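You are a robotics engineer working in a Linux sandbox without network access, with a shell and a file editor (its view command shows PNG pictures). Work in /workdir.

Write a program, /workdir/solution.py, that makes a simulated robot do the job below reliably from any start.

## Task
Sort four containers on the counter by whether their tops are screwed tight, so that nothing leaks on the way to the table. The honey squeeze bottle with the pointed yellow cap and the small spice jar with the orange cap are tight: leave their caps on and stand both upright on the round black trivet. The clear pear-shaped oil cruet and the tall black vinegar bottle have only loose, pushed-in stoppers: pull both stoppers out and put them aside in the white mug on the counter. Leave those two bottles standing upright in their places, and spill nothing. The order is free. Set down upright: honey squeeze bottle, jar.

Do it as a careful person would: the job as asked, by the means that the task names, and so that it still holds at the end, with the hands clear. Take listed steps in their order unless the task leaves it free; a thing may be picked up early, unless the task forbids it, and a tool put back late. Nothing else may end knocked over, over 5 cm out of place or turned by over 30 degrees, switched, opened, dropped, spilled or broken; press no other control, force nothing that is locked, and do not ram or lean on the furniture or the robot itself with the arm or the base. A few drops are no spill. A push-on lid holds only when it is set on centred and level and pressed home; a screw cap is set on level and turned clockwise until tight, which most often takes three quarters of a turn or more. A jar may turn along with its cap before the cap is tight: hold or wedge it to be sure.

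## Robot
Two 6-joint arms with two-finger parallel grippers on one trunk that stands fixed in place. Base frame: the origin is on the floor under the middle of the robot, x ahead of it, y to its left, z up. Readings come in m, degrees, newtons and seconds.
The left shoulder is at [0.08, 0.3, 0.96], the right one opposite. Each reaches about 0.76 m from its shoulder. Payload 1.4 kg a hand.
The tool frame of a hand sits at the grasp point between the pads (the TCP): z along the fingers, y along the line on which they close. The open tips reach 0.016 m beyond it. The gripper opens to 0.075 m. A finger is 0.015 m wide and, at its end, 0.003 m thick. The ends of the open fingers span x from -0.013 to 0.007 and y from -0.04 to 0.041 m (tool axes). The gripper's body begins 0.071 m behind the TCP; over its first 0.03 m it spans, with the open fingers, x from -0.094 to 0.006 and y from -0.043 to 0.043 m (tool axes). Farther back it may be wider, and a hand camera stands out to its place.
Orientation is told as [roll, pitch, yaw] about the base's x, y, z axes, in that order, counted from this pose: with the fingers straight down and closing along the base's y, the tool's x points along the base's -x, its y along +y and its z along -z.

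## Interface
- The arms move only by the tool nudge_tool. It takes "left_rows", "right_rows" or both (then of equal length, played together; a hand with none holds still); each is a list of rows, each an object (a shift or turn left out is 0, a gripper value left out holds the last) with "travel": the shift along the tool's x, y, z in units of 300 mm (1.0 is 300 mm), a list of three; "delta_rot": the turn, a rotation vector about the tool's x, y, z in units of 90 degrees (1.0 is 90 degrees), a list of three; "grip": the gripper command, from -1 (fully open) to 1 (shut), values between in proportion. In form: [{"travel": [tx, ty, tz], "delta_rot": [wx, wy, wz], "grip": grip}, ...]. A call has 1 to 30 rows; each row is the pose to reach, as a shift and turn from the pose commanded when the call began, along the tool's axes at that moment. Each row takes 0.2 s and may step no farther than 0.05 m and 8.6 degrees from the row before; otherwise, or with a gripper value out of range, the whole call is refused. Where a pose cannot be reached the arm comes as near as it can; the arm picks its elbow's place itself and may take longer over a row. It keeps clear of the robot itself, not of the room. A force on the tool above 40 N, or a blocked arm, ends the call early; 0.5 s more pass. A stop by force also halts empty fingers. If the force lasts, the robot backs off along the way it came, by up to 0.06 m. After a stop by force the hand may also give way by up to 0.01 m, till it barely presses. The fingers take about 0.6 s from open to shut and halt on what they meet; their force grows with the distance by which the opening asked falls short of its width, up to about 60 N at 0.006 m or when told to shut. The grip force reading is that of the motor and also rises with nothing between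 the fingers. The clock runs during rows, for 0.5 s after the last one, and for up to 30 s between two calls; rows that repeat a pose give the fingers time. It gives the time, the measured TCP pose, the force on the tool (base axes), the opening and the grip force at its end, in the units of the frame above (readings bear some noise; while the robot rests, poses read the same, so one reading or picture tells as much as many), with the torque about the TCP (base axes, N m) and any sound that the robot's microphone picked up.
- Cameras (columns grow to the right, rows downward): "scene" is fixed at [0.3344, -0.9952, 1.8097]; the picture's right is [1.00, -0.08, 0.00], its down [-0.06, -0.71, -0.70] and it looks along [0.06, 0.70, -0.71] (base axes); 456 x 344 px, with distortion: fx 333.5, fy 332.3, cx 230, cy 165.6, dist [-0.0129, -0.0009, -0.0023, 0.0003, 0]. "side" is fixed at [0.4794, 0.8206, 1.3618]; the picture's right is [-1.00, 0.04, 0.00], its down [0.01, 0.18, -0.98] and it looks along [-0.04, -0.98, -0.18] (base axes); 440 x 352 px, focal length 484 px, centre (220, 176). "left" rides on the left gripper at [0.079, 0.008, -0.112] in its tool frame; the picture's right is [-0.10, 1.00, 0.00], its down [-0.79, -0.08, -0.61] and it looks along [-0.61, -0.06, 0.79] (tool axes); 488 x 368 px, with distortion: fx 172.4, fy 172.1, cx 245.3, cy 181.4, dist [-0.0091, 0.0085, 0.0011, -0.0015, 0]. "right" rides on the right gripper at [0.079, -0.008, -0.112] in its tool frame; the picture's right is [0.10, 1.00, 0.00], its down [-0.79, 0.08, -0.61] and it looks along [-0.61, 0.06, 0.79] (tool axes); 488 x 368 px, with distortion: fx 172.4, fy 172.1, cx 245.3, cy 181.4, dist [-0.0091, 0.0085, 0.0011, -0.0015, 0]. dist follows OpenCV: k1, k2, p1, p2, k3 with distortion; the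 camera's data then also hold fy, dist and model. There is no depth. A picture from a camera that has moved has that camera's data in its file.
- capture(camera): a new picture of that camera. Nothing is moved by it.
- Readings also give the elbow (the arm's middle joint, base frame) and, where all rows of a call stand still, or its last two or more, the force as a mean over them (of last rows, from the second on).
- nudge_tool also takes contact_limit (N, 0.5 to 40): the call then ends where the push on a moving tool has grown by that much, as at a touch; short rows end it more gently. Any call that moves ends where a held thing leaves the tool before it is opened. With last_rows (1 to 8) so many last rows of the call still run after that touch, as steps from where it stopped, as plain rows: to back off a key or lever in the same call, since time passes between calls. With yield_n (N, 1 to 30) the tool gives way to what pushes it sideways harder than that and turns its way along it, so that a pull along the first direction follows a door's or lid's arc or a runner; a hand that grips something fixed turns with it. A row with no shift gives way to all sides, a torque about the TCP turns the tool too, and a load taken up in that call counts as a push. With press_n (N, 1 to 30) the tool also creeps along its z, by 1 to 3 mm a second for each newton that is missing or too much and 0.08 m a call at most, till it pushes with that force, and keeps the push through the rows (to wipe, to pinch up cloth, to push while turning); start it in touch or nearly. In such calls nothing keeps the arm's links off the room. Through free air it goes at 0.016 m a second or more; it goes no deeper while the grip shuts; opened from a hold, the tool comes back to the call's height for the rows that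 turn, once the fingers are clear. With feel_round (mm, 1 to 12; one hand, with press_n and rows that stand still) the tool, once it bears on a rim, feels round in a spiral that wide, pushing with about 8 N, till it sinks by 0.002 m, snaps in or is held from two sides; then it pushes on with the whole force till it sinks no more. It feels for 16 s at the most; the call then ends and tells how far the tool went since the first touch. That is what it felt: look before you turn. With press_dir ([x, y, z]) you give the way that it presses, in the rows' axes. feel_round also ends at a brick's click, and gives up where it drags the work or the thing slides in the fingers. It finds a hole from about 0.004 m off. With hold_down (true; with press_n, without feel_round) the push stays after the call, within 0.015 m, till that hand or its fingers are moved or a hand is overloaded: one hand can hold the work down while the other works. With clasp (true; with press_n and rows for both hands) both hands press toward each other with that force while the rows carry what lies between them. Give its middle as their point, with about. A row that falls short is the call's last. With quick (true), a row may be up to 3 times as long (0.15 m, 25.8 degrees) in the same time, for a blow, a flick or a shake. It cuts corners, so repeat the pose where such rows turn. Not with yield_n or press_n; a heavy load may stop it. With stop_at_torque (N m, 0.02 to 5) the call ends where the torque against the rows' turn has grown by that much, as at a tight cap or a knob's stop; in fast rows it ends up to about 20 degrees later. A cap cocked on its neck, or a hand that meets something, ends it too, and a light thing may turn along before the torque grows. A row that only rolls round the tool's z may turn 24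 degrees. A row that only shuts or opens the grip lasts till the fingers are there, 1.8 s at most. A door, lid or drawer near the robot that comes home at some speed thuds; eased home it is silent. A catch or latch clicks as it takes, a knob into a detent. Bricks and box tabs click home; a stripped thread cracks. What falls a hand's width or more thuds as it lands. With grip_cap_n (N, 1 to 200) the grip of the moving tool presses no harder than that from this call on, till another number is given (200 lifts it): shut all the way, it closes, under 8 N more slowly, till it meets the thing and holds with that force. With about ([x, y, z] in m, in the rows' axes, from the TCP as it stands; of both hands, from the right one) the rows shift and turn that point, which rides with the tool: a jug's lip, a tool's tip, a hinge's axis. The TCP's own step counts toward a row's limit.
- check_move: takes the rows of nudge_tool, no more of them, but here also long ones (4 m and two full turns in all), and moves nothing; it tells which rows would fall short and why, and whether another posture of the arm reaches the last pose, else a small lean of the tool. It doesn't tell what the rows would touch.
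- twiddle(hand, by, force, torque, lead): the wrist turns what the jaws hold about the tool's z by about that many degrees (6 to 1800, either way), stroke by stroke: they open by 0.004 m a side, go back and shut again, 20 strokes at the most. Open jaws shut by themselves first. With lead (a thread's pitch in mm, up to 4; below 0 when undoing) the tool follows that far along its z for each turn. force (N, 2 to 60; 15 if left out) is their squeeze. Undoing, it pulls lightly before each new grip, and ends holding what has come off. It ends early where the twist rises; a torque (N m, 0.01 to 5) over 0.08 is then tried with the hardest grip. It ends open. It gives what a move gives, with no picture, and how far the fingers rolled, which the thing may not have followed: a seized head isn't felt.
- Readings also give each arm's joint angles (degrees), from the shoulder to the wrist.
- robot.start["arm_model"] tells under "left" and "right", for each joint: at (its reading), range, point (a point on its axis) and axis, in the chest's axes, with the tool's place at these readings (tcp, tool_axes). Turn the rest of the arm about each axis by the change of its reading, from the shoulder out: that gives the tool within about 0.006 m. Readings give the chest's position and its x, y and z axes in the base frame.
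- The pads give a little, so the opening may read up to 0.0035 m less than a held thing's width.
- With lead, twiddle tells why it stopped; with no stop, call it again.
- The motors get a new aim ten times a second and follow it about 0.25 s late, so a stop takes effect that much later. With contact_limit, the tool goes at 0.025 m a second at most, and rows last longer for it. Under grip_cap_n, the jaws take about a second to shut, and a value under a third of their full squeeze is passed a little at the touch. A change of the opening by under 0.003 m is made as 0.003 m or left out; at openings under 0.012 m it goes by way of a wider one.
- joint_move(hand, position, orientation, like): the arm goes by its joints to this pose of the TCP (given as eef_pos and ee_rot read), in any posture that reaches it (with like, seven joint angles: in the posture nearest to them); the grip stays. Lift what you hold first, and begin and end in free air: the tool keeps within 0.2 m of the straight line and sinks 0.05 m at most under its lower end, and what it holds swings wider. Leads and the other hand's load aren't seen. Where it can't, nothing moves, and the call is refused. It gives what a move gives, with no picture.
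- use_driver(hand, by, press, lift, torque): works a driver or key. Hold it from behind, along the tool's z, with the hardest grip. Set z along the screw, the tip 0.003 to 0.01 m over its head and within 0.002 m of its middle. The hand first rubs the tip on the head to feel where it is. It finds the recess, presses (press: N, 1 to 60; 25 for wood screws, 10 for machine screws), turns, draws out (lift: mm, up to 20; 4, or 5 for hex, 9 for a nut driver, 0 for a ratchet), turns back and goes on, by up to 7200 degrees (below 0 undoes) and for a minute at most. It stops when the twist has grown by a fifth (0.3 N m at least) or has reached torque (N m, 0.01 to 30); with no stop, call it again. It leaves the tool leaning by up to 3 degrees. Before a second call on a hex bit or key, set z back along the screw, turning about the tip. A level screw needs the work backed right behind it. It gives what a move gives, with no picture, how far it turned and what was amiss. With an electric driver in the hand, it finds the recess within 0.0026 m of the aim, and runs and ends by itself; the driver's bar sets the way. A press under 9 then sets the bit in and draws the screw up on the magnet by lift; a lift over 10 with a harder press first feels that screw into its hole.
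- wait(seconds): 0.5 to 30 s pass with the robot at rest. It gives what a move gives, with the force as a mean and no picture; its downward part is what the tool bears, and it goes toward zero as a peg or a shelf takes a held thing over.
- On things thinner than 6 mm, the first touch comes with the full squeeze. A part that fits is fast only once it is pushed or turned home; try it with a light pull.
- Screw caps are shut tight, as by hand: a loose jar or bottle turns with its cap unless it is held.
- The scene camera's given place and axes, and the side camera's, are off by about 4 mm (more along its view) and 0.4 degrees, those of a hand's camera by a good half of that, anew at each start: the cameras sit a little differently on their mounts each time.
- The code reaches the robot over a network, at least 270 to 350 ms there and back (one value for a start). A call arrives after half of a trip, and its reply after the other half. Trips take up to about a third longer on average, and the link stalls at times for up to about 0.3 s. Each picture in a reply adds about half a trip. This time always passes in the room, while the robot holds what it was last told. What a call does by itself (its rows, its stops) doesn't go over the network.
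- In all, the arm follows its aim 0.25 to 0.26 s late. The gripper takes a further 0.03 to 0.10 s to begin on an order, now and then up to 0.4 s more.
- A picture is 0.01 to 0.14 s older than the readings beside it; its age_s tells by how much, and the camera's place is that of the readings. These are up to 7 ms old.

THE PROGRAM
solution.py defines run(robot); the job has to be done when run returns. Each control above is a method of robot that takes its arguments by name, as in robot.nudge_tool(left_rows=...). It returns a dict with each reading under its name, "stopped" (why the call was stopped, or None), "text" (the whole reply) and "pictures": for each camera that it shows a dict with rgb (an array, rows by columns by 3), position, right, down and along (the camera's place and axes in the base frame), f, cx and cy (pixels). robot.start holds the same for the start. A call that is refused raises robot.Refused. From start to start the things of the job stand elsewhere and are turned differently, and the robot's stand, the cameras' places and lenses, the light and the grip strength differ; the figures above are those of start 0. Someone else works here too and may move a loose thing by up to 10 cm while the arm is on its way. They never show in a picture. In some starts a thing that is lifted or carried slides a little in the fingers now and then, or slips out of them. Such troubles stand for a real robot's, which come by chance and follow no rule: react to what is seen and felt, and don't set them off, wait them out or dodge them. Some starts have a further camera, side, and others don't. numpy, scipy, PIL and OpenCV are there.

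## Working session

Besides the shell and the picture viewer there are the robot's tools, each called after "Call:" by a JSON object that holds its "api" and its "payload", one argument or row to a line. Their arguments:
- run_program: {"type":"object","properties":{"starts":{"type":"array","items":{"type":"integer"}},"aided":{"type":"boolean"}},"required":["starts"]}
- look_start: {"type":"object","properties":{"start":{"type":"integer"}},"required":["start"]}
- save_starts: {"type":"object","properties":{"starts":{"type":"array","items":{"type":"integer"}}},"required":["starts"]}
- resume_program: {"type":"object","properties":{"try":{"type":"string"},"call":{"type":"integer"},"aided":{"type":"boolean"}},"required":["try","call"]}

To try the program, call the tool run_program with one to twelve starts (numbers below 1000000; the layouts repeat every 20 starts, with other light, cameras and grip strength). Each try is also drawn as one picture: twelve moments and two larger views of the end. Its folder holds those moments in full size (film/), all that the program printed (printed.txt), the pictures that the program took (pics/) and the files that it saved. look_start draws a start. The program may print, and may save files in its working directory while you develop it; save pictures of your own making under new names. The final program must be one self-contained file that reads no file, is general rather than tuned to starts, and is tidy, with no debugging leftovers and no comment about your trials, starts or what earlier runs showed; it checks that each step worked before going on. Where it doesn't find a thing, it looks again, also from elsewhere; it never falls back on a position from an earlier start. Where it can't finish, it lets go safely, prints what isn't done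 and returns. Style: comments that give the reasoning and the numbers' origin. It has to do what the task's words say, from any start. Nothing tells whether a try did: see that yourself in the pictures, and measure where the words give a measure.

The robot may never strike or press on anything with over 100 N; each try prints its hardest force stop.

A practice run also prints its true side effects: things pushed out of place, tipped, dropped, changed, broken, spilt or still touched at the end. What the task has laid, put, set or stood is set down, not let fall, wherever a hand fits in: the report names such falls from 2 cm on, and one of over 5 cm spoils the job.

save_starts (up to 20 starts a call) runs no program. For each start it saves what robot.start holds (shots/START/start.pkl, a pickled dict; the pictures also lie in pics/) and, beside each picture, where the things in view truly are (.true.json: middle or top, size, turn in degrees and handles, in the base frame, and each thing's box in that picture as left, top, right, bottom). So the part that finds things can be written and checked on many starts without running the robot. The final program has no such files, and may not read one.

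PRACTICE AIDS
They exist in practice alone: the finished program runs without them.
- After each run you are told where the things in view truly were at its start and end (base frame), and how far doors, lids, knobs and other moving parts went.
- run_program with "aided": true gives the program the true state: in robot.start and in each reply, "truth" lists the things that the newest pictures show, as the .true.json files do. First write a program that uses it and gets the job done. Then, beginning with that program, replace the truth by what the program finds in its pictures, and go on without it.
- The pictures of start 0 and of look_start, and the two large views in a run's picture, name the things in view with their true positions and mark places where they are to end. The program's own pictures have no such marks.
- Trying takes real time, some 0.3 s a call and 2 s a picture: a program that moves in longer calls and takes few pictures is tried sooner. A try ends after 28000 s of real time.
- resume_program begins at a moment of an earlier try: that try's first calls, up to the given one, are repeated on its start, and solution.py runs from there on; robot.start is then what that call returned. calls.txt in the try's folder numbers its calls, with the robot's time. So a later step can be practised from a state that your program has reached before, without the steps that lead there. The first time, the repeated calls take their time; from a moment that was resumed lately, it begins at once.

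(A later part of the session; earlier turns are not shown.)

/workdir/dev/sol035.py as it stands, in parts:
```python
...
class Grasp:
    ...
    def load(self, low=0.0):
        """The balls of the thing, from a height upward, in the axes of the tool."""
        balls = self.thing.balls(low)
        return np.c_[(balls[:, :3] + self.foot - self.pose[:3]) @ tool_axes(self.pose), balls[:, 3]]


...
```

Call:
{"api": "run_program", "payload": {
  "starts": [319,320,321,322,323,324,325,326]
}}

```text
start 319: the program ran to its end; ended at 363 s after 193 calls; force stops 0; side effects: none; picture: runs/035_start319/film.png
truly, at the start (base frame, m): honey bottle middle [0.65, -0.271, 0.997], turned 164.0 degrees; trivet top [0.557, -0.515, 0.948], turned -89.0 degrees; turmeric jar middle [0.575, -0.177, 0.98], turned -133.0 degrees; olive oil cruet middle [0.625, 0.2, 1.047], turned -136.0 degrees; olive oil cruet stopper middle [0.625, 0.2, 1.184], turned -136.0 degrees; white mug middle [0.453, -0.144, 0.981], turned 91.0 degrees; balsamic vinegar bottle middle [0.603, -0.025, 1.062], turned -44.0 degrees; balsamic vinegar bottle stopper middle [0.603, -0.025, 1.21], turned -44.0 degrees; rear right burner knob middle [0.358, 0.474, 0.774], turned to 0.0 degrees (shut 0.0, open 180.0); turmeric jar cap middle [0.575, -0.177, 1.024], turned -133.0 degrees; front right burner knob middle [0.358, 0.561, 0.774], turned to 0.0 degrees (shut 0.0, open 180.0); trivet middle [0.557, -0.515, 0.939], turned -89.0 degrees; far right drawer middle [0.618, -0.453, 0.806], slid to 0.0 (shut 0.0, open 0.38); honey bottle cap middle [0.65, -0.271, 1.075], turned 164.0 degrees; right top drawer middle [0.618, 0.014, 0.806], slid to 0.0 (shut 0.0, open 0.38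)
truly, at the end (base frame, m): honey bottle middle [0.588, -0.525, 1.015], turned 130.0 degrees; trivet top [0.557, -0.515, 0.948], turned -89.0 degrees; turmeric jar middle [0.524, -0.497, 0.998], turned 170.0 degrees; olive oil cruet middle [0.623, 0.196, 1.047], turned -137.0 degrees; white mug middle [0.453, -0.144, 0.981], turned 91.0 degrees; balsamic vinegar bottle middle [0.603, -0.025, 1.062], turned -44.0 degrees; turmeric jar cap middle [0.524, -0.497, 1.042], turned 170.0 degrees; honey bottle cap middle [0.588, -0.525, 1.093], turned 130.0 degrees; trivet middle [0.557, -0.515, 0.939], turned -89.0 degrees; microwave door button middle [0.667, -0.241, 1.389], turned to -0.0 degrees (shut 0.0, open 12.0)
truly, parts that move: rear right burner knob turns from 0 (shut) to 180 (open) degrees: 0 at the start, 0 to 0 on the way, 0 at the end; front right burner knob turns from 0 (shut) to 180 (open) degrees: 0 at the start, 0 to 0 on the way, 0 at the end; far right drawer slides from 0 (shut) to 380 (open) mm: 0 at the start, 0 to 0 on the way, 0 at the end; right top drawer slides from 0 (shut) to 380 (open) mm: 0 at the start, 0 to 0 on the way, 0 at the end; microwave door button turns from 0 (shut) to 12 (open) degrees: -0 at the start, -0 to -0 on the way, -0 at the end; left browning dial turns from -125 (shut) to 125 (open) degrees: 25 at the start, 25 to 25 on the way, 25 at the end; right browning dial turns from -125 (shut) to 125 (open) degrees: 25 at the start, 25 to 25 on the way, 25 at the end; left toaster lever slides from 0 (shut) to 56 (open) mm: -0 at the start, -0 to -0 on the way, -0 at the end
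Done.

start 320: the program ran to its end; ended at 330 s after 177 calls; force stops 0; side effects: none; picture: runs/035_start320/film.png
truly, at the start (base frame, m): honey bottle middle [0.563, -0.388, 0.997], turned 94.0 degrees; trivet top [0.483, -0.575, 0.948], turned -148.0 degrees; turmeric jar middle [0.539, -0.254, 0.98], turned 28.0 degrees; olive oil cruet middle [0.571, 0.113, 1.047], turned -157.0 degrees; olive oil cruet stopper middle [0.571, 0.113, 1.184], turned -157.0 degrees; white mug middle [0.402, -0.361, 0.981], turned 15.0 degrees; balsamic vinegar bottle middle [0.557, -0.175, 1.062], turned -144.0 degrees; balsamic vinegar bottle stopper middle [0.557, -0.175, 1.21], turned -144.0 degrees; trivet middle [0.483, -0.575, 0.939], turned -148.0 degrees; rear right burner knob middle [0.308, 0.424, 0.774], turned to 0.0 degrees (shut 0.0, open 180.0); front right burner knob middle [0.308, 0.511, 0.774], turned to 0.0 degrees (shut 0.0, open 180.0); honey bottle cap middle [0.563, -0.388, 1.075], turned 94.0 degrees; turmeric jar cap middle [0.539, -0.254, 1.024], turned 28.0 degrees; right burner grate middle [0.65, 0.401, 0.917], turned -90.0 degrees; far right drawer middle [0.568, -0.503, 0.806], slid to 0.0 (shut 0.0, open 0.38); rear middle burner knob middle [0.308, 0.663, 0.774], turned to 0.0 degrees (shut 0.0, open 180.0)
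truly, at the end (base frame, m): honey bottle middle [0.51, -0.592, 1.015], turned 40.0 degrees; trivet top [0.483, -0.575, 0.948], turned -148.0 degrees; turmeric jar middle [0.452, -0.553, 0.998], turned -72.0 degrees; olive oil cruet middle [0.57, 0.113, 1.047], turned -156.0 degrees; olive oil cruet stopper middle [0.421, -0.358, 0.999], turned 116.0 degrees; white mug middle [0.402, -0.361, 0.981], turned 15.0 degrees; balsamic vinegar bottle middle [0.556, -0.176, 1.063], turned -144.0 degrees; turmeric jar cap middle [0.452, -0.553, 1.042], turned -72.0 degrees; honey bottle cap middle [0.51, -0.592, 1.093], turned 40.0 degrees; trivet middle [0.483, -0.575, 0.939], turned -148.0 degrees; microwave door button middle [0.617, -0.291, 1.389], turned to -0.0 degrees (shut 0.0, open 12.0); microwave start button middle [0.609, -0.319, 1.437], slid to -0.0 (shut 0.0, open 0.002); microwave stop button middle [0.609, -0.279, 1.437], slid to -0.0 (shut 0.0, open 0.002); right burner grate middle [0.65, 0.401, 0.917], turned -90.0 degrees
truly, parts that move: rear right burner knob turns from 0 (shut) to 180 (open) degrees: 0 at the start, 0 to 0 on the way, 0 at the end; front right burner knob turns from 0 (shut) to 180 (open) degrees: 0 at the start, 0 to 0 on the way, 0 at the end; far right drawer slides from 0 (shut) to 380 (open) mm: 0 at the start, 0 to 0 on the way, 0 at the end; rear middle burner knob turns from 0 (shut) to 180 (open) degrees: 0 at the start, 0 to 0 on the way, 0 at the end; microwave door button turns from 0 (shut) to 12 (open) degrees: -0 at the start, -0 to -0 on the way, -0 at the end; right top drawer slides from 0 (shut) to 380 (open) mm: 0 at the start, 0 to 0 on the way, 0 at the end; left browning dial turns from -125 (shut) to 125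 (open) degrees: 25 at the start, 25 to 25 on the way, 25 at the end; right browning dial turns from -125 (shut) to 125 (open) degrees: 25 at the start, 25 to 25 on the way, 25 at the end
Done.

start 321: the program ran to its end; ended at 416 s after 216 calls; force stops 0; side effects: none; picture: runs/035_start321/film.png
truly, at the start (base frame, m): honey bottle middle [0.665, -0.062, 0.997], turned -48.0 degrees; trivet top [0.57, -0.233, 0.948], turned 111.0 degrees; turmeric jar middle [0.694, 0.075, 0.98], turned 172.0 degrees; olive oil cruet middle [0.508, 0.402, 1.047], turned 126.0 degrees; olive oil cruet stopper middle [0.508, 0.402, 1.184], turned 126.0 degrees; white mug middle [0.505, 0.067, 0.981], turned 152.0 degrees; balsamic vinegar bottle middle [0.569, 0.212, 1.062], turned -41.0 degrees; balsamic vinegar bottle stopper middle [0.569, 0.212, 1.21], turned -41.0 degrees; trivet middle [0.57, -0.233, 0.939], turned 111.0 degrees; right top drawer middle [0.668, 0.314, 0.806], slid to 0.0 (shut 0.0, open 0.38); far right drawer middle [0.668, -0.153, 0.806], slid to 0.0 (shut 0.0, open 0.38)
truly, at the end (base frame, m): honey bottle middle [0.603, -0.223, 1.015], turned -60.0 degrees; trivet top [0.57, -0.233, 0.948], turned 111.0 degrees; turmeric jar middle [0.529, -0.238, 0.998], turned 149.0 degrees; olive oil cruet middle [0.505, 0.404, 1.047], turned 126.0 degrees; white mug middle [0.505, 0.067, 0.981], turned 152.0 degrees; balsamic vinegar bottle middle [0.569, 0.212, 1.063], turned -40.0 degrees; turmeric jar cap middle [0.529, -0.238, 1.042], turned 149.0 degrees; honey bottle cap middle [0.603, -0.223, 1.093], turned -60.0 degrees; trivet middle [0.57, -0.233, 0.939], turned 111.0 degrees
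truly, parts that move: right top drawer slides from 0 (shut) to 380 (open) mm: 0 at the start, 0 to 0 on the way, 0 at the end; far right drawer slides from 0 (shut) to 380 (open) mm: 0 at the start, 0 to 0 on the way, 0 at the end; right browning dial turns from -125 (shut) to 125 (open) degrees: 25 at the start, 25 to 25 on the way, 25 at the end; left browning dial turns from -125 (shut) to 125 (open) degrees: 25 at the start, 25 to 25 on the way, 25 at the end; right toaster lever slides from 0 (shut) to 56 (open) mm: -0 at the start, -0 to -0 on the way, -0 at the end; microwave door button turns from 0 (shut) to 12 (open) degrees: -0 at the start, -0 to -0 on the way, -0 at the end; right toaster cancel button slides from 0 (shut) to 2 (open) mm: -0 at the start, -0 to -0 on the way, -0 at the end; left toaster cancel button slides from 0 (shut) to 2 (open) mm: -0 at the start, -0 to -0 on the way, -0 at the end
Done.

start 322: the program ran to its end; ended at 462 s after 238 calls; force stops 0; side effects: none; picture: runs/035_start322/film.png
truly, at the start (base frame, m): honey bottle middle [0.709, 0.114, 0.997], turned -63.0 degrees; trivet top [0.617, -0.051, 0.948], turned -97.0 degrees; turmeric jar middle [0.694, 0.193, 0.98], turned 9.0 degrees; olive oil cruet middle [0.605, 0.422, 1.047], turned -13.0 degrees; olive oil cruet stopper middle [0.605, 0.422, 1.184], turned -13.0 degrees; white mug middle [0.532, 0.138, 0.981], turned -139.0 degrees; balsamic vinegar bottle middle [0.663, 0.265, 1.062], turned -164.0 degrees; balsamic vinegar bottle stopper middle [0.663, 0.265, 1.21], turned -164.0 degrees; right top drawer middle [0.668, 0.414, 0.806], slid to 0.0 (shut 0.0, open 0.38); trivet middle [0.617, -0.051, 0.939], turned -97.0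 degrees; turmeric jar cap middle [0.694, 0.193, 1.024], turned 9.0 degrees; far right drawer middle [0.668, -0.053, 0.806], slid to 0.0 (shut 0.0, open 0.38); kitchen scale middle [0.63, -0.6, 0.939], turned -90.0 degrees
truly, at the end (base frame, m): honey bottle middle [0.653, -0.038, 1.015], turned -114.0 degrees; trivet top [0.617, -0.051, 0.948], turned -97.0 degrees; turmeric jar middle [0.588, -0.064, 0.998], turned -31.0 degrees; olive oil cruet middle [0.604, 0.422, 1.047], turned -13.0 degrees; olive oil cruet stopper middle [0.525, 0.134, 1.002], turned -30.0 degrees; white mug middle [0.532, 0.138, 0.981], turned -139.0 degrees; balsamic vinegar bottle middle [0.66, 0.263, 1.063], turned -164.0 degrees; turmeric jar cap middle [0.588, -0.064, 1.042], turned -31.0 degrees
truly, parts that move: right top drawer slides from 0 (shut) to 380 (open) mm: 0 at the start, 0 to 0 on the way, 0 at the end; far right drawer slides from 0 (shut) to 380 (open) mm: 0 at the start, 0 to 0 on the way, 0 at the end; right browning dial turns from -125 (shut) to 125 (open) degrees: 25 at the start, 25 to 25 on the way, 25 at the end; left browning dial turns from -125 (shut) to 125 (open) degrees: 25 at the start, 25 to 25 on the way, 25 at the end; right toaster lever slides from 0 (shut) to 56 (open) mm: -0 at the start, -0 to -0 on the way, -0 at the end; left toaster lever slides from 0 (shut) to 56 (open) mm: -0 at the start, -0 to -0 on the way, -0 at the end; left toaster cancel button slides from 0 (shut) to 2 (open) mm: -0 at the start, -0 to -0 on the way, -0 at the end; microwave door button turns from 0 (shut) to 12 (open) degrees: -0 at the start, -0 to -0 on the way, -0 at the end
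Done.

start 323: the program ran to its end; ended at 367 s after 199 calls; force stops 0; side effects: none; picture: runs/035_start323/film.png
truly, at the start (base frame, m): honey bottle middle [0.576, -0.267, 0.997], turned -127.0 degrees; trivet top [0.476, -0.467, 0.948], turned 95.0 degrees; turmeric jar middle [0.572, -0.153, 0.98], turned -160.0 degrees; olive oil cruet middle [0.567, 0.273, 1.047], turned -106.0 degrees; olive oil cruet stopper middle [0.567, 0.273, 1.184], turned -106.0 degrees; white mug middle [0.417, -0.203, 0.981], turned -111.0 degrees; balsamic vinegar bottle middle [0.52, 0.049, 1.062], turned -95.0 degrees; balsamic vinegar bottle stopper middle [0.52, 0.049, 1.21], turned -95.0 degrees; trivet middle [0.476, -0.467, 0.939], turned 95.0 degrees; rear right burner knob middle [0.308, 0.574, 0.774], turned to 0.0 degrees (shut 0.0, open 180.0); honey bottle cap middle [0.576, -0.267, 1.075], turned -127.0 degrees; right top drawer middle [0.568, 0.114, 0.806], slid to 0.0 (shut 0.0, open 0.38); far right drawer middle [0.568, -0.354, 0.806], slid to 0.0 (shut 0.0, open 0.38); right burner grate middle [0.65, 0.551, 0.917], turned -90.0 degrees; front right burner knob middle [0.308, 0.661, 0.774], turned to 0.0 degrees (shut 0.0, open 180.0); turmeric jar cap middle [0.572, -0.153, 1.024], turned -160.0 degrees
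truly, at the end (base frame, m): honey bottle middle [0.506, -0.479, 1.015], turned 178.0 degrees; trivet top [0.476, -0.467, 0.948], turned 95.0 degrees; turmeric jar middle [0.449, -0.45, 0.998], turned -158.0 degrees; olive oil cruet middle [0.566, 0.27, 1.047], turned -107.0 degrees; white mug middle [0.417, -0.203, 0.981], turned -111.0 degrees; balsamic vinegar bottle middle [0.52, 0.048, 1.062], turned -95.0 degrees; turmeric jar cap middle [0.449, -0.45, 1.042], turned -158.0 degrees; honey bottle cap middle [0.506, -0.479, 1.093], turned 178.0 degrees; trivet middle [0.476, -0.467, 0.939], turned 95.0 degrees; microwave door button middle [0.617, -0.141, 1.389], turned to -0.0 degrees (shut 0.0, open 12.0); microwave start button middle [0.609, -0.169, 1.437], slid to -0.0 (shut 0.0, open 0.002); butter dish cover middle [0.685, -0.36, 0.961], turned -96.0 degrees; butter middle [0.685, -0.357, 0.95], turned -96.0 degrees
truly, parts that move: rear right burner knob turns from 0 (shut) to 180 (open) degrees: 0 at the start, 0 to 0 on the way, 0 at the end; right top drawer slides from 0 (shut) to 380 (open) mm: 0 at the start, 0 to 0 on the way, 0 at the end; far right drawer slides from 0 (shut) to 380 (open) mm: 0 at the start, 0 to 0 on the way, 0 at the end; front right burner knob turns from 0 (shut) to 180 (open) degrees: 0 at the start, 0 to 0 on the way, 0 at the end; left browning dial turns from -125 (shut) to 125 (open) degrees: 25 at the start, 25 to 25 on the way, 25 at the end; right browning dial turns from -125 (shut) to 125 (open) degrees: 25 at the start, 25 to 25 on the way, 25 at the end; microwave door button turns from 0 (shut) to 12 (open) degrees: -0 at the start, -0 to -0 on the way, -0 at the end; microwave stop button slides from 0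 (shut) to 2 (open) mm: -0 at the start, -0 to -0 on the way, -0 at the end
Done.

start 324: the program ran to its end; ended at 335 s after 184 calls; force stops 0; side effects: none; picture: runs/035_start324/film.png
truly, at the start (base frame, m): honey bottle middle [0.554, -0.299, 0.997], turned -177.0 degrees; trivet top [0.489, -0.529, 0.948], turned -150.0 degrees; turmeric jar middle [0.594, -0.07, 0.98], turned 69.0 degrees; olive oil cruet middle [0.423, 0.167, 1.047], turned -47.0 degrees; olive oil cruet stopper middle [0.423, 0.167, 1.184], turned -47.0 degrees; white mug middle [0.411, -0.169, 0.981], turned -86.0 degrees; balsamic vinegar bottle middle [0.45, -0.043, 1.062], turned -78.0 degrees; balsamic vinegar bottle stopper middle [0.45, -0.043, 1.21], turned -78.0 degrees; trivet middle [0.489, -0.529, 0.939], turned -150.0 degrees; rear right burner knob middle [0.308, 0.474, 0.774], turned to 0.0 degrees (shut 0.0, open 180.0); honey bottle cap middle [0.554, -0.299, 1.075], turned -177.0 degrees; front right burner knob middle [0.308, 0.561, 0.774], turned to 0.0 degrees (shut 0.0, open 180.0); right burner grate middle [0.65, 0.451, 0.917], turned -90.0 degrees; far right drawer middle [0.568, -0.453, 0.806], slid to 0.0 (shut 0.0, open 0.38)
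truly, at the end (base frame, m): honey bottle middle [0.519, -0.544, 1.015], turned 148.0 degrees; trivet top [0.489, -0.529, 0.948], turned -150.0 degrees; turmeric jar middle [0.453, -0.509, 0.998], turned -12.0 degrees; olive oil cruet middle [0.423, 0.167, 1.047], turned -47.0 degrees; white mug middle [0.411, -0.169, 0.981], turned -86.0 degrees; balsamic vinegar bottle middle [0.449, -0.043, 1.063], turned -78.0 degrees; turmeric jar cap middle [0.453, -0.509, 1.042], turned -12.0 degrees; honey bottle cap middle [0.519, -0.544, 1.093], turned 148.0 degrees; trivet middle [0.489, -0.529, 0.939], turned -150.0 degrees; microwave door button middle [0.617, -0.241, 1.389], turned to -0.0 degrees (shut 0.0, open 12.0); microwave start button middle [0.609, -0.269, 1.437], slid to -0.0 (shut 0.0, open 0.002); microwave stop button middle [0.609, -0.229, 1.437], slid to -0.0 (shut 0.0, open 0.002)
truly, parts that move: rear right burner knob turns from 0 (shut) to 180 (open) degrees: 0 at the start, 0 to 0 on the way, 0 at the end; front right burner knob turns from 0 (shut) to 180 (open) degrees: 0 at the start, 0 to 0 on the way, 0 at the end; far right drawer slides from 0 (shut) to 380 (open) mm: 0 at the start, 0 to 0 on the way, 0 at the end; microwave door button turns from 0 (shut) to 12 (open) degrees: -0 at the start, -0 to -0 on the way, -0 at the end; left browning dial turns from -125 (shut) to 125 (open) degrees: 25 at the start, 25 to 25 on the way, 25 at the end; right top drawer slides from 0 (shut) to 380 (open) mm: 0 at the start, 0 to 0 on the way, 0 at the end; right browning dial turns from -125 (shut) to 125 (open) degrees: 25 at the start, 25 to 25 on the way, 25 at the end; microwave stop button slides from 0 (shut) to 2 (open) mm: -0 at the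 start, -0 to -0 on the way, -0 at the end
Done.

start 325: the program ran to its end; ended at 393 s after 207 calls; force stops 0; side effects: none; picture: runs/035_start325/film.png
truly, at the start (base frame, m): honey bottle middle [0.618, -0.085, 0.997], turned -96.0 degrees; trivet top [0.49, -0.309, 0.948], turned -40.0 degrees; turmeric jar middle [0.573, 0.068, 0.98], turned -2.0 degrees; olive oil cruet middle [0.58, 0.278, 1.047], turned -90.0 degrees; olive oil cruet stopper middle [0.58, 0.278, 1.184], turned -90.0 degrees; white mug middle [0.458, -0.058, 0.981], turned 24.0 degrees; balsamic vinegar bottle middle [0.436, 0.161, 1.062], turned -4.0 degrees; balsamic vinegar bottle stopper middle [0.436, 0.161, 1.21], turned -4.0 degrees; trivet middle [0.49, -0.309, 0.939], turned -40.0 degrees; turmeric jar cap middle [0.573, 0.068, 1.024], turned -2.0 degrees; right top drawer middle [0.568, 0.214, 0.806], slid to 0.0 (shut 0.0, open 0.38); left browning dial middle [0.703, 0.187, 0.993], turned to 25.0 degrees (shut -125.0, open 125.0); left toaster cancel button middle [0.71, 0.187, 1.042], slid to -0.0 (shut 0.0, open 0.002)
truly, at the end (base frame, m): honey bottle middle [0.517, -0.307, 1.015], turned -117.0 degrees; trivet top [0.49, -0.309, 0.948], turned -40.0 degrees; turmeric jar middle [0.449, -0.308, 0.998], turned -12.0 degrees; olive oil cruet middle [0.577, 0.283, 1.047], turned -87.0 degrees; white mug middle [0.458, -0.058, 0.981], turned 24.0 degrees; balsamic vinegar bottle middle [0.436, 0.161, 1.062], turned -5.0 degrees; turmeric jar cap middle [0.449, -0.308, 1.042], turned -12.0 degrees; honey bottle cap middle [0.517, -0.307, 1.093], turned -117.0 degrees; trivet middle [0.49, -0.309, 0.939], turned -40.0 degrees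; butter dish cover middle [0.685, -0.26, 0.961], turned -96.0 degrees
truly, parts that move: right top drawer slides from 0 (shut) to 380 (open) mm: 0 at the start, 0 to 0 on the way, 0 at the end; left browning dial turns from -125 (shut) to 125 (open) degrees: 25 at the start, 25 to 25 on the way, 25 at the end; left toaster cancel button slides from 0 (shut) to 2 (open) mm: -0 at the start, -0 to -0 on the way, -0 at the end; microwave door button turns from 0 (shut) to 12 (open) degrees: -0 at the start, -0 to -0 on the way, -0 at the end; right browning dial turns from -125 (shut) to 125 (open) degrees: 25 at the start, 25 to 25 on the way, 25 at the end; microwave stop button slides from 0 (shut) to 2 (open) mm: -0 at the start, -0 to -0 on the way, -0 at the end; microwave start button slides from 0 (shut) to 2 (open) mm: -0 at the start, -0 to -0 on the way, -0 at the end; right toaster lever slides from 0 (shut) to 56 (open) mm: -0 at the start, -0 to -0 on the way, -0 at the end
Done.

start 326: the program ran to its end; ended at 335 s after 183 calls; force stops 0; side effects: none; picture: runs/035_start326/film.png
truly, at the start (base frame, m): honey bottle middle [0.636, -0.261, 0.997], turned -6.0 degrees; trivet top [0.504, -0.444, 0.948], turned 14.0 degrees; turmeric jar middle [0.66, -0.15, 0.98], turned -54.0 degrees; olive oil cruet middle [0.486, 0.115, 1.047], turned 53.0 degrees; olive oil cruet stopper middle [0.486, 0.115, 1.184], turned 53.0 degrees; white mug middle [0.506, -0.172, 0.981], turned -84.0 degrees; balsamic vinegar bottle middle [0.477, 0.007, 1.062], turned 97.0 degrees; balsamic vinegar bottle stopper middle [0.477, 0.007, 1.21], turned 97.0 degrees; trivet middle [0.504, -0.444, 0.939], turned 14.0 degrees; rear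 right burner knob middle [0.358, 0.524, 0.774], turned to 0.0 degrees (shut 0.0, open 180.0); far right drawer middle [0.618, -0.403, 0.806], slid to 0.0 (shut 0.0, open 0.38); right top drawer middle [0.618, 0.064, 0.806], slid to 0.0 (shut 0.0, open 0.38); honey bottle cap middle [0.636, -0.261, 1.075], turned -6.0 degrees; front right burner knob middle [0.358, 0.611, 0.774], turned to 0.0 degrees (shut 0.0, open 180.0); turmeric jar cap middle [0.66, -0.15, 1.024], turned -54.0 degrees; glass butter dish middle [0.735, -0.41, 0.936], turned -96.0 degrees
truly, at the end (base frame, m): honey bottle middle [0.533, -0.455, 1.015], turned -51.0 degrees; trivet top [0.504, -0.444, 0.948], turned 13.0 degrees; turmeric jar middle [0.469, -0.433, 0.998], turned -131.0 degrees; olive oil cruet middle [0.485, 0.116, 1.047], turned 54.0 degrees; olive oil cruet stopper middle [0.514, -0.185, 0.998], turned 47.0 degrees; white mug middle [0.506, -0.172, 0.981], turned -83.0 degrees; balsamic vinegar bottle middle [0.477, 0.007, 1.063], turned 97.0 degrees; turmeric jar cap middle [0.469, -0.433, 1.042], turned -131.0 degrees; honey bottle cap middle [0.533, -0.455, 1.093], turned -51.0 degrees; trivet middle [0.504, -0.444, 0.939], turned 13.0 degrees
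truly, parts that move: rear right burner knob turns from 0 (shut) to 180 (open) degrees: 0 at the start, 0 to 0 on the way, 0 at the end; far right drawer slides from 0 (shut) to 380 (open) mm: 0 at the start, 0 to 0 on the way, 0 at the end; right top drawer slides from 0 (shut) to 380 (open) mm: 0 at the start, 0 to 0 on the way, 0 at the end; front right burner knob turns from 0 (shut) to 180 (open) degrees: 0 at the start, 0 to 0 on the way, 0 at the end; microwave door button turns from 0 (shut) to 12 (open) degrees: -0 at the start, -0 to -0 on the way, -0 at the end; left browning dial turns from -125 (shut) to 125 (open) degrees: 25 at the start, 25 to 25 on the way, 25 at the end; right browning dial turns from -125 (shut) to 125 (open) degrees: 25 at the start, 25 to 25 on the way, 25 at the end; left toaster lever slides from 0 (shut) to 56 (open) mm: -0 at the start, -0 to -0 on the way, -0 at the end
Done.
```

```bash
cd /workdir; ls runs/035_start319 runs/035_start319/film; ls runs/035_start319/pics | tail -8; python -c "
from PIL import Image; print(Image.open('runs/035_start319/film.png').size)"
```

```text
runs/035_start319:
calls.txt
film
film.png
pics
printed.txt
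solution.py

runs/035_start319/film:
00_0s.png
01_37s.png
02_55s.png
03_80s.png
04_111s.png
05_134s.png
06_176s.png
07_213s.png
08_258s.png
09_321s.png
10_342s.png
11_363s.png
214_left.json
214_left.png
215_right.json
215_right.png
216_scene.json
216_scene.png
217_side.json
217_side.png
(1280, 1000)
```

View /workdir/runs/035_start321/film.png

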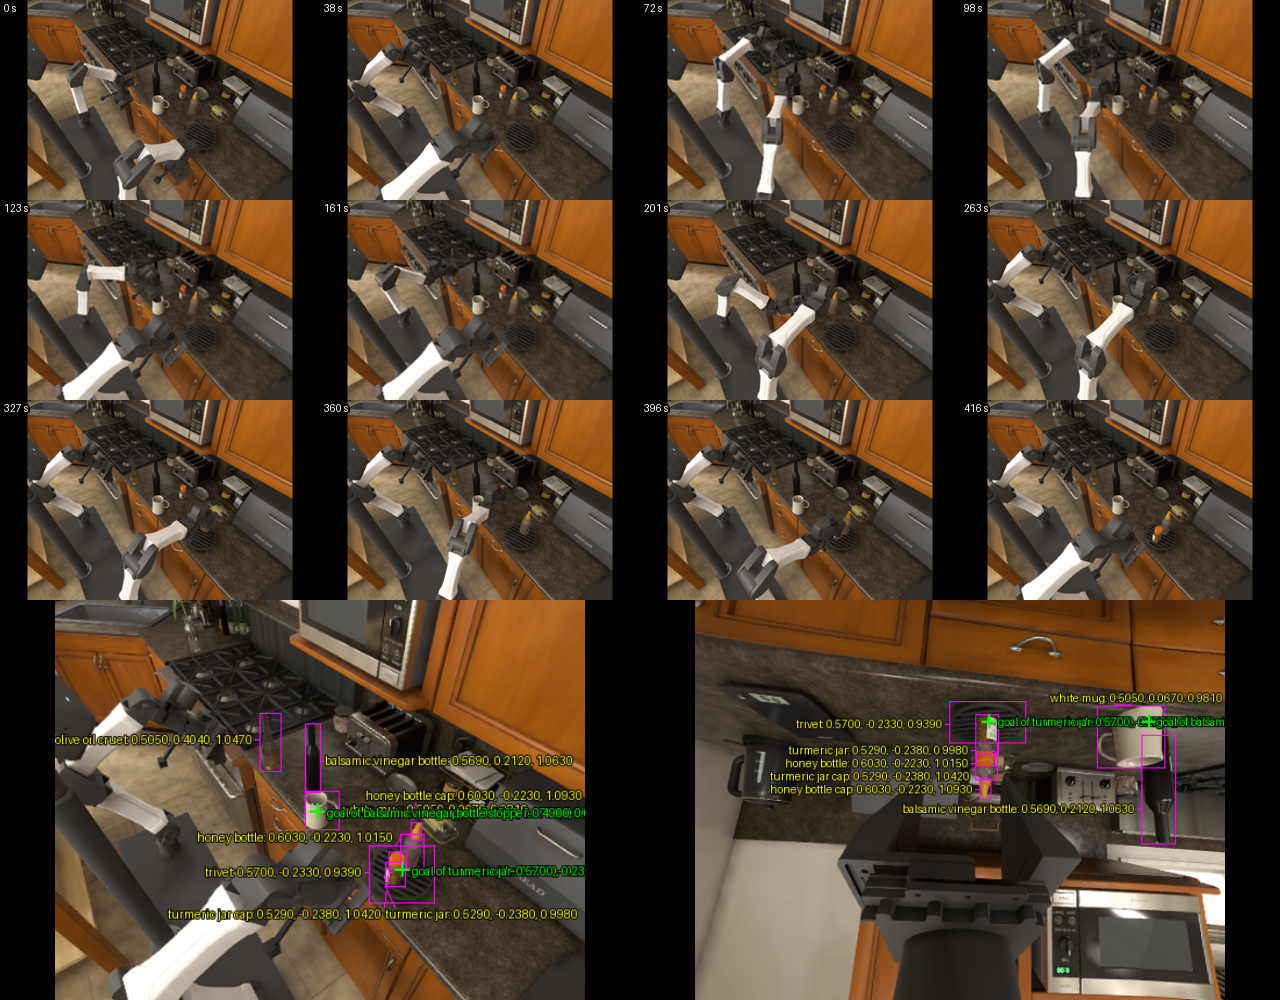

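```bash
cd /workdir; cat > dev/ends.py <<'E'
"""Sheet of the last pictures of tries: left hand, right hand (upright, cropped), scene around the worktop."""
import sys,glob,cv2,json,numpy as np
rows=[]
for d in sys.argv[2:]:
    t=[]
    for cam in ('left','right'):
        im=cv2.imread(sorted(glob.glob(f'{d}/pics/*_{cam}.png'))[-1])[::-1,::-1]
        t.append(cv2.resize(im[120:330,24:464],(550,262),interpolation=cv2.INTER_CUBIC))
    f=sorted(glob.glob(f'{d}/pics/*_scene.png'))[-1]; im=cv2.imread(f); j=json.load(open(f[:-3]+'json'))
    p=np.array([0.53,-0.05,1.0])-j['position']; z=p@j['along']; u=j['f']*(p@j['right'])/z+j['cx']; v=j['f']*(p@j['down'])/z+j['cy']; k=262/190
    t.append(cv2.warpAffine(im,np.array([[k,0,170-k*u],[0,k,131-k*v]]),(340,262),flags=cv2.INTER_CUBIC))
    r=np.hstack(t); r=(255*(r/255)**0.75).astype(np.uint8); cv2.putText(r,d.split('/')[-1],(4,16),0,0.55,(0,255,0),2); rows.append(r)
cv2.imwrite(sys.argv[1],np.vstack(rows))
E
python dev/ends.py pics/e1.png runs/035_start{319,320,321,322}; python dev/ends.py pics/e2.png runs/035_start{323,324,325,326}
```

```text
(no output)
```

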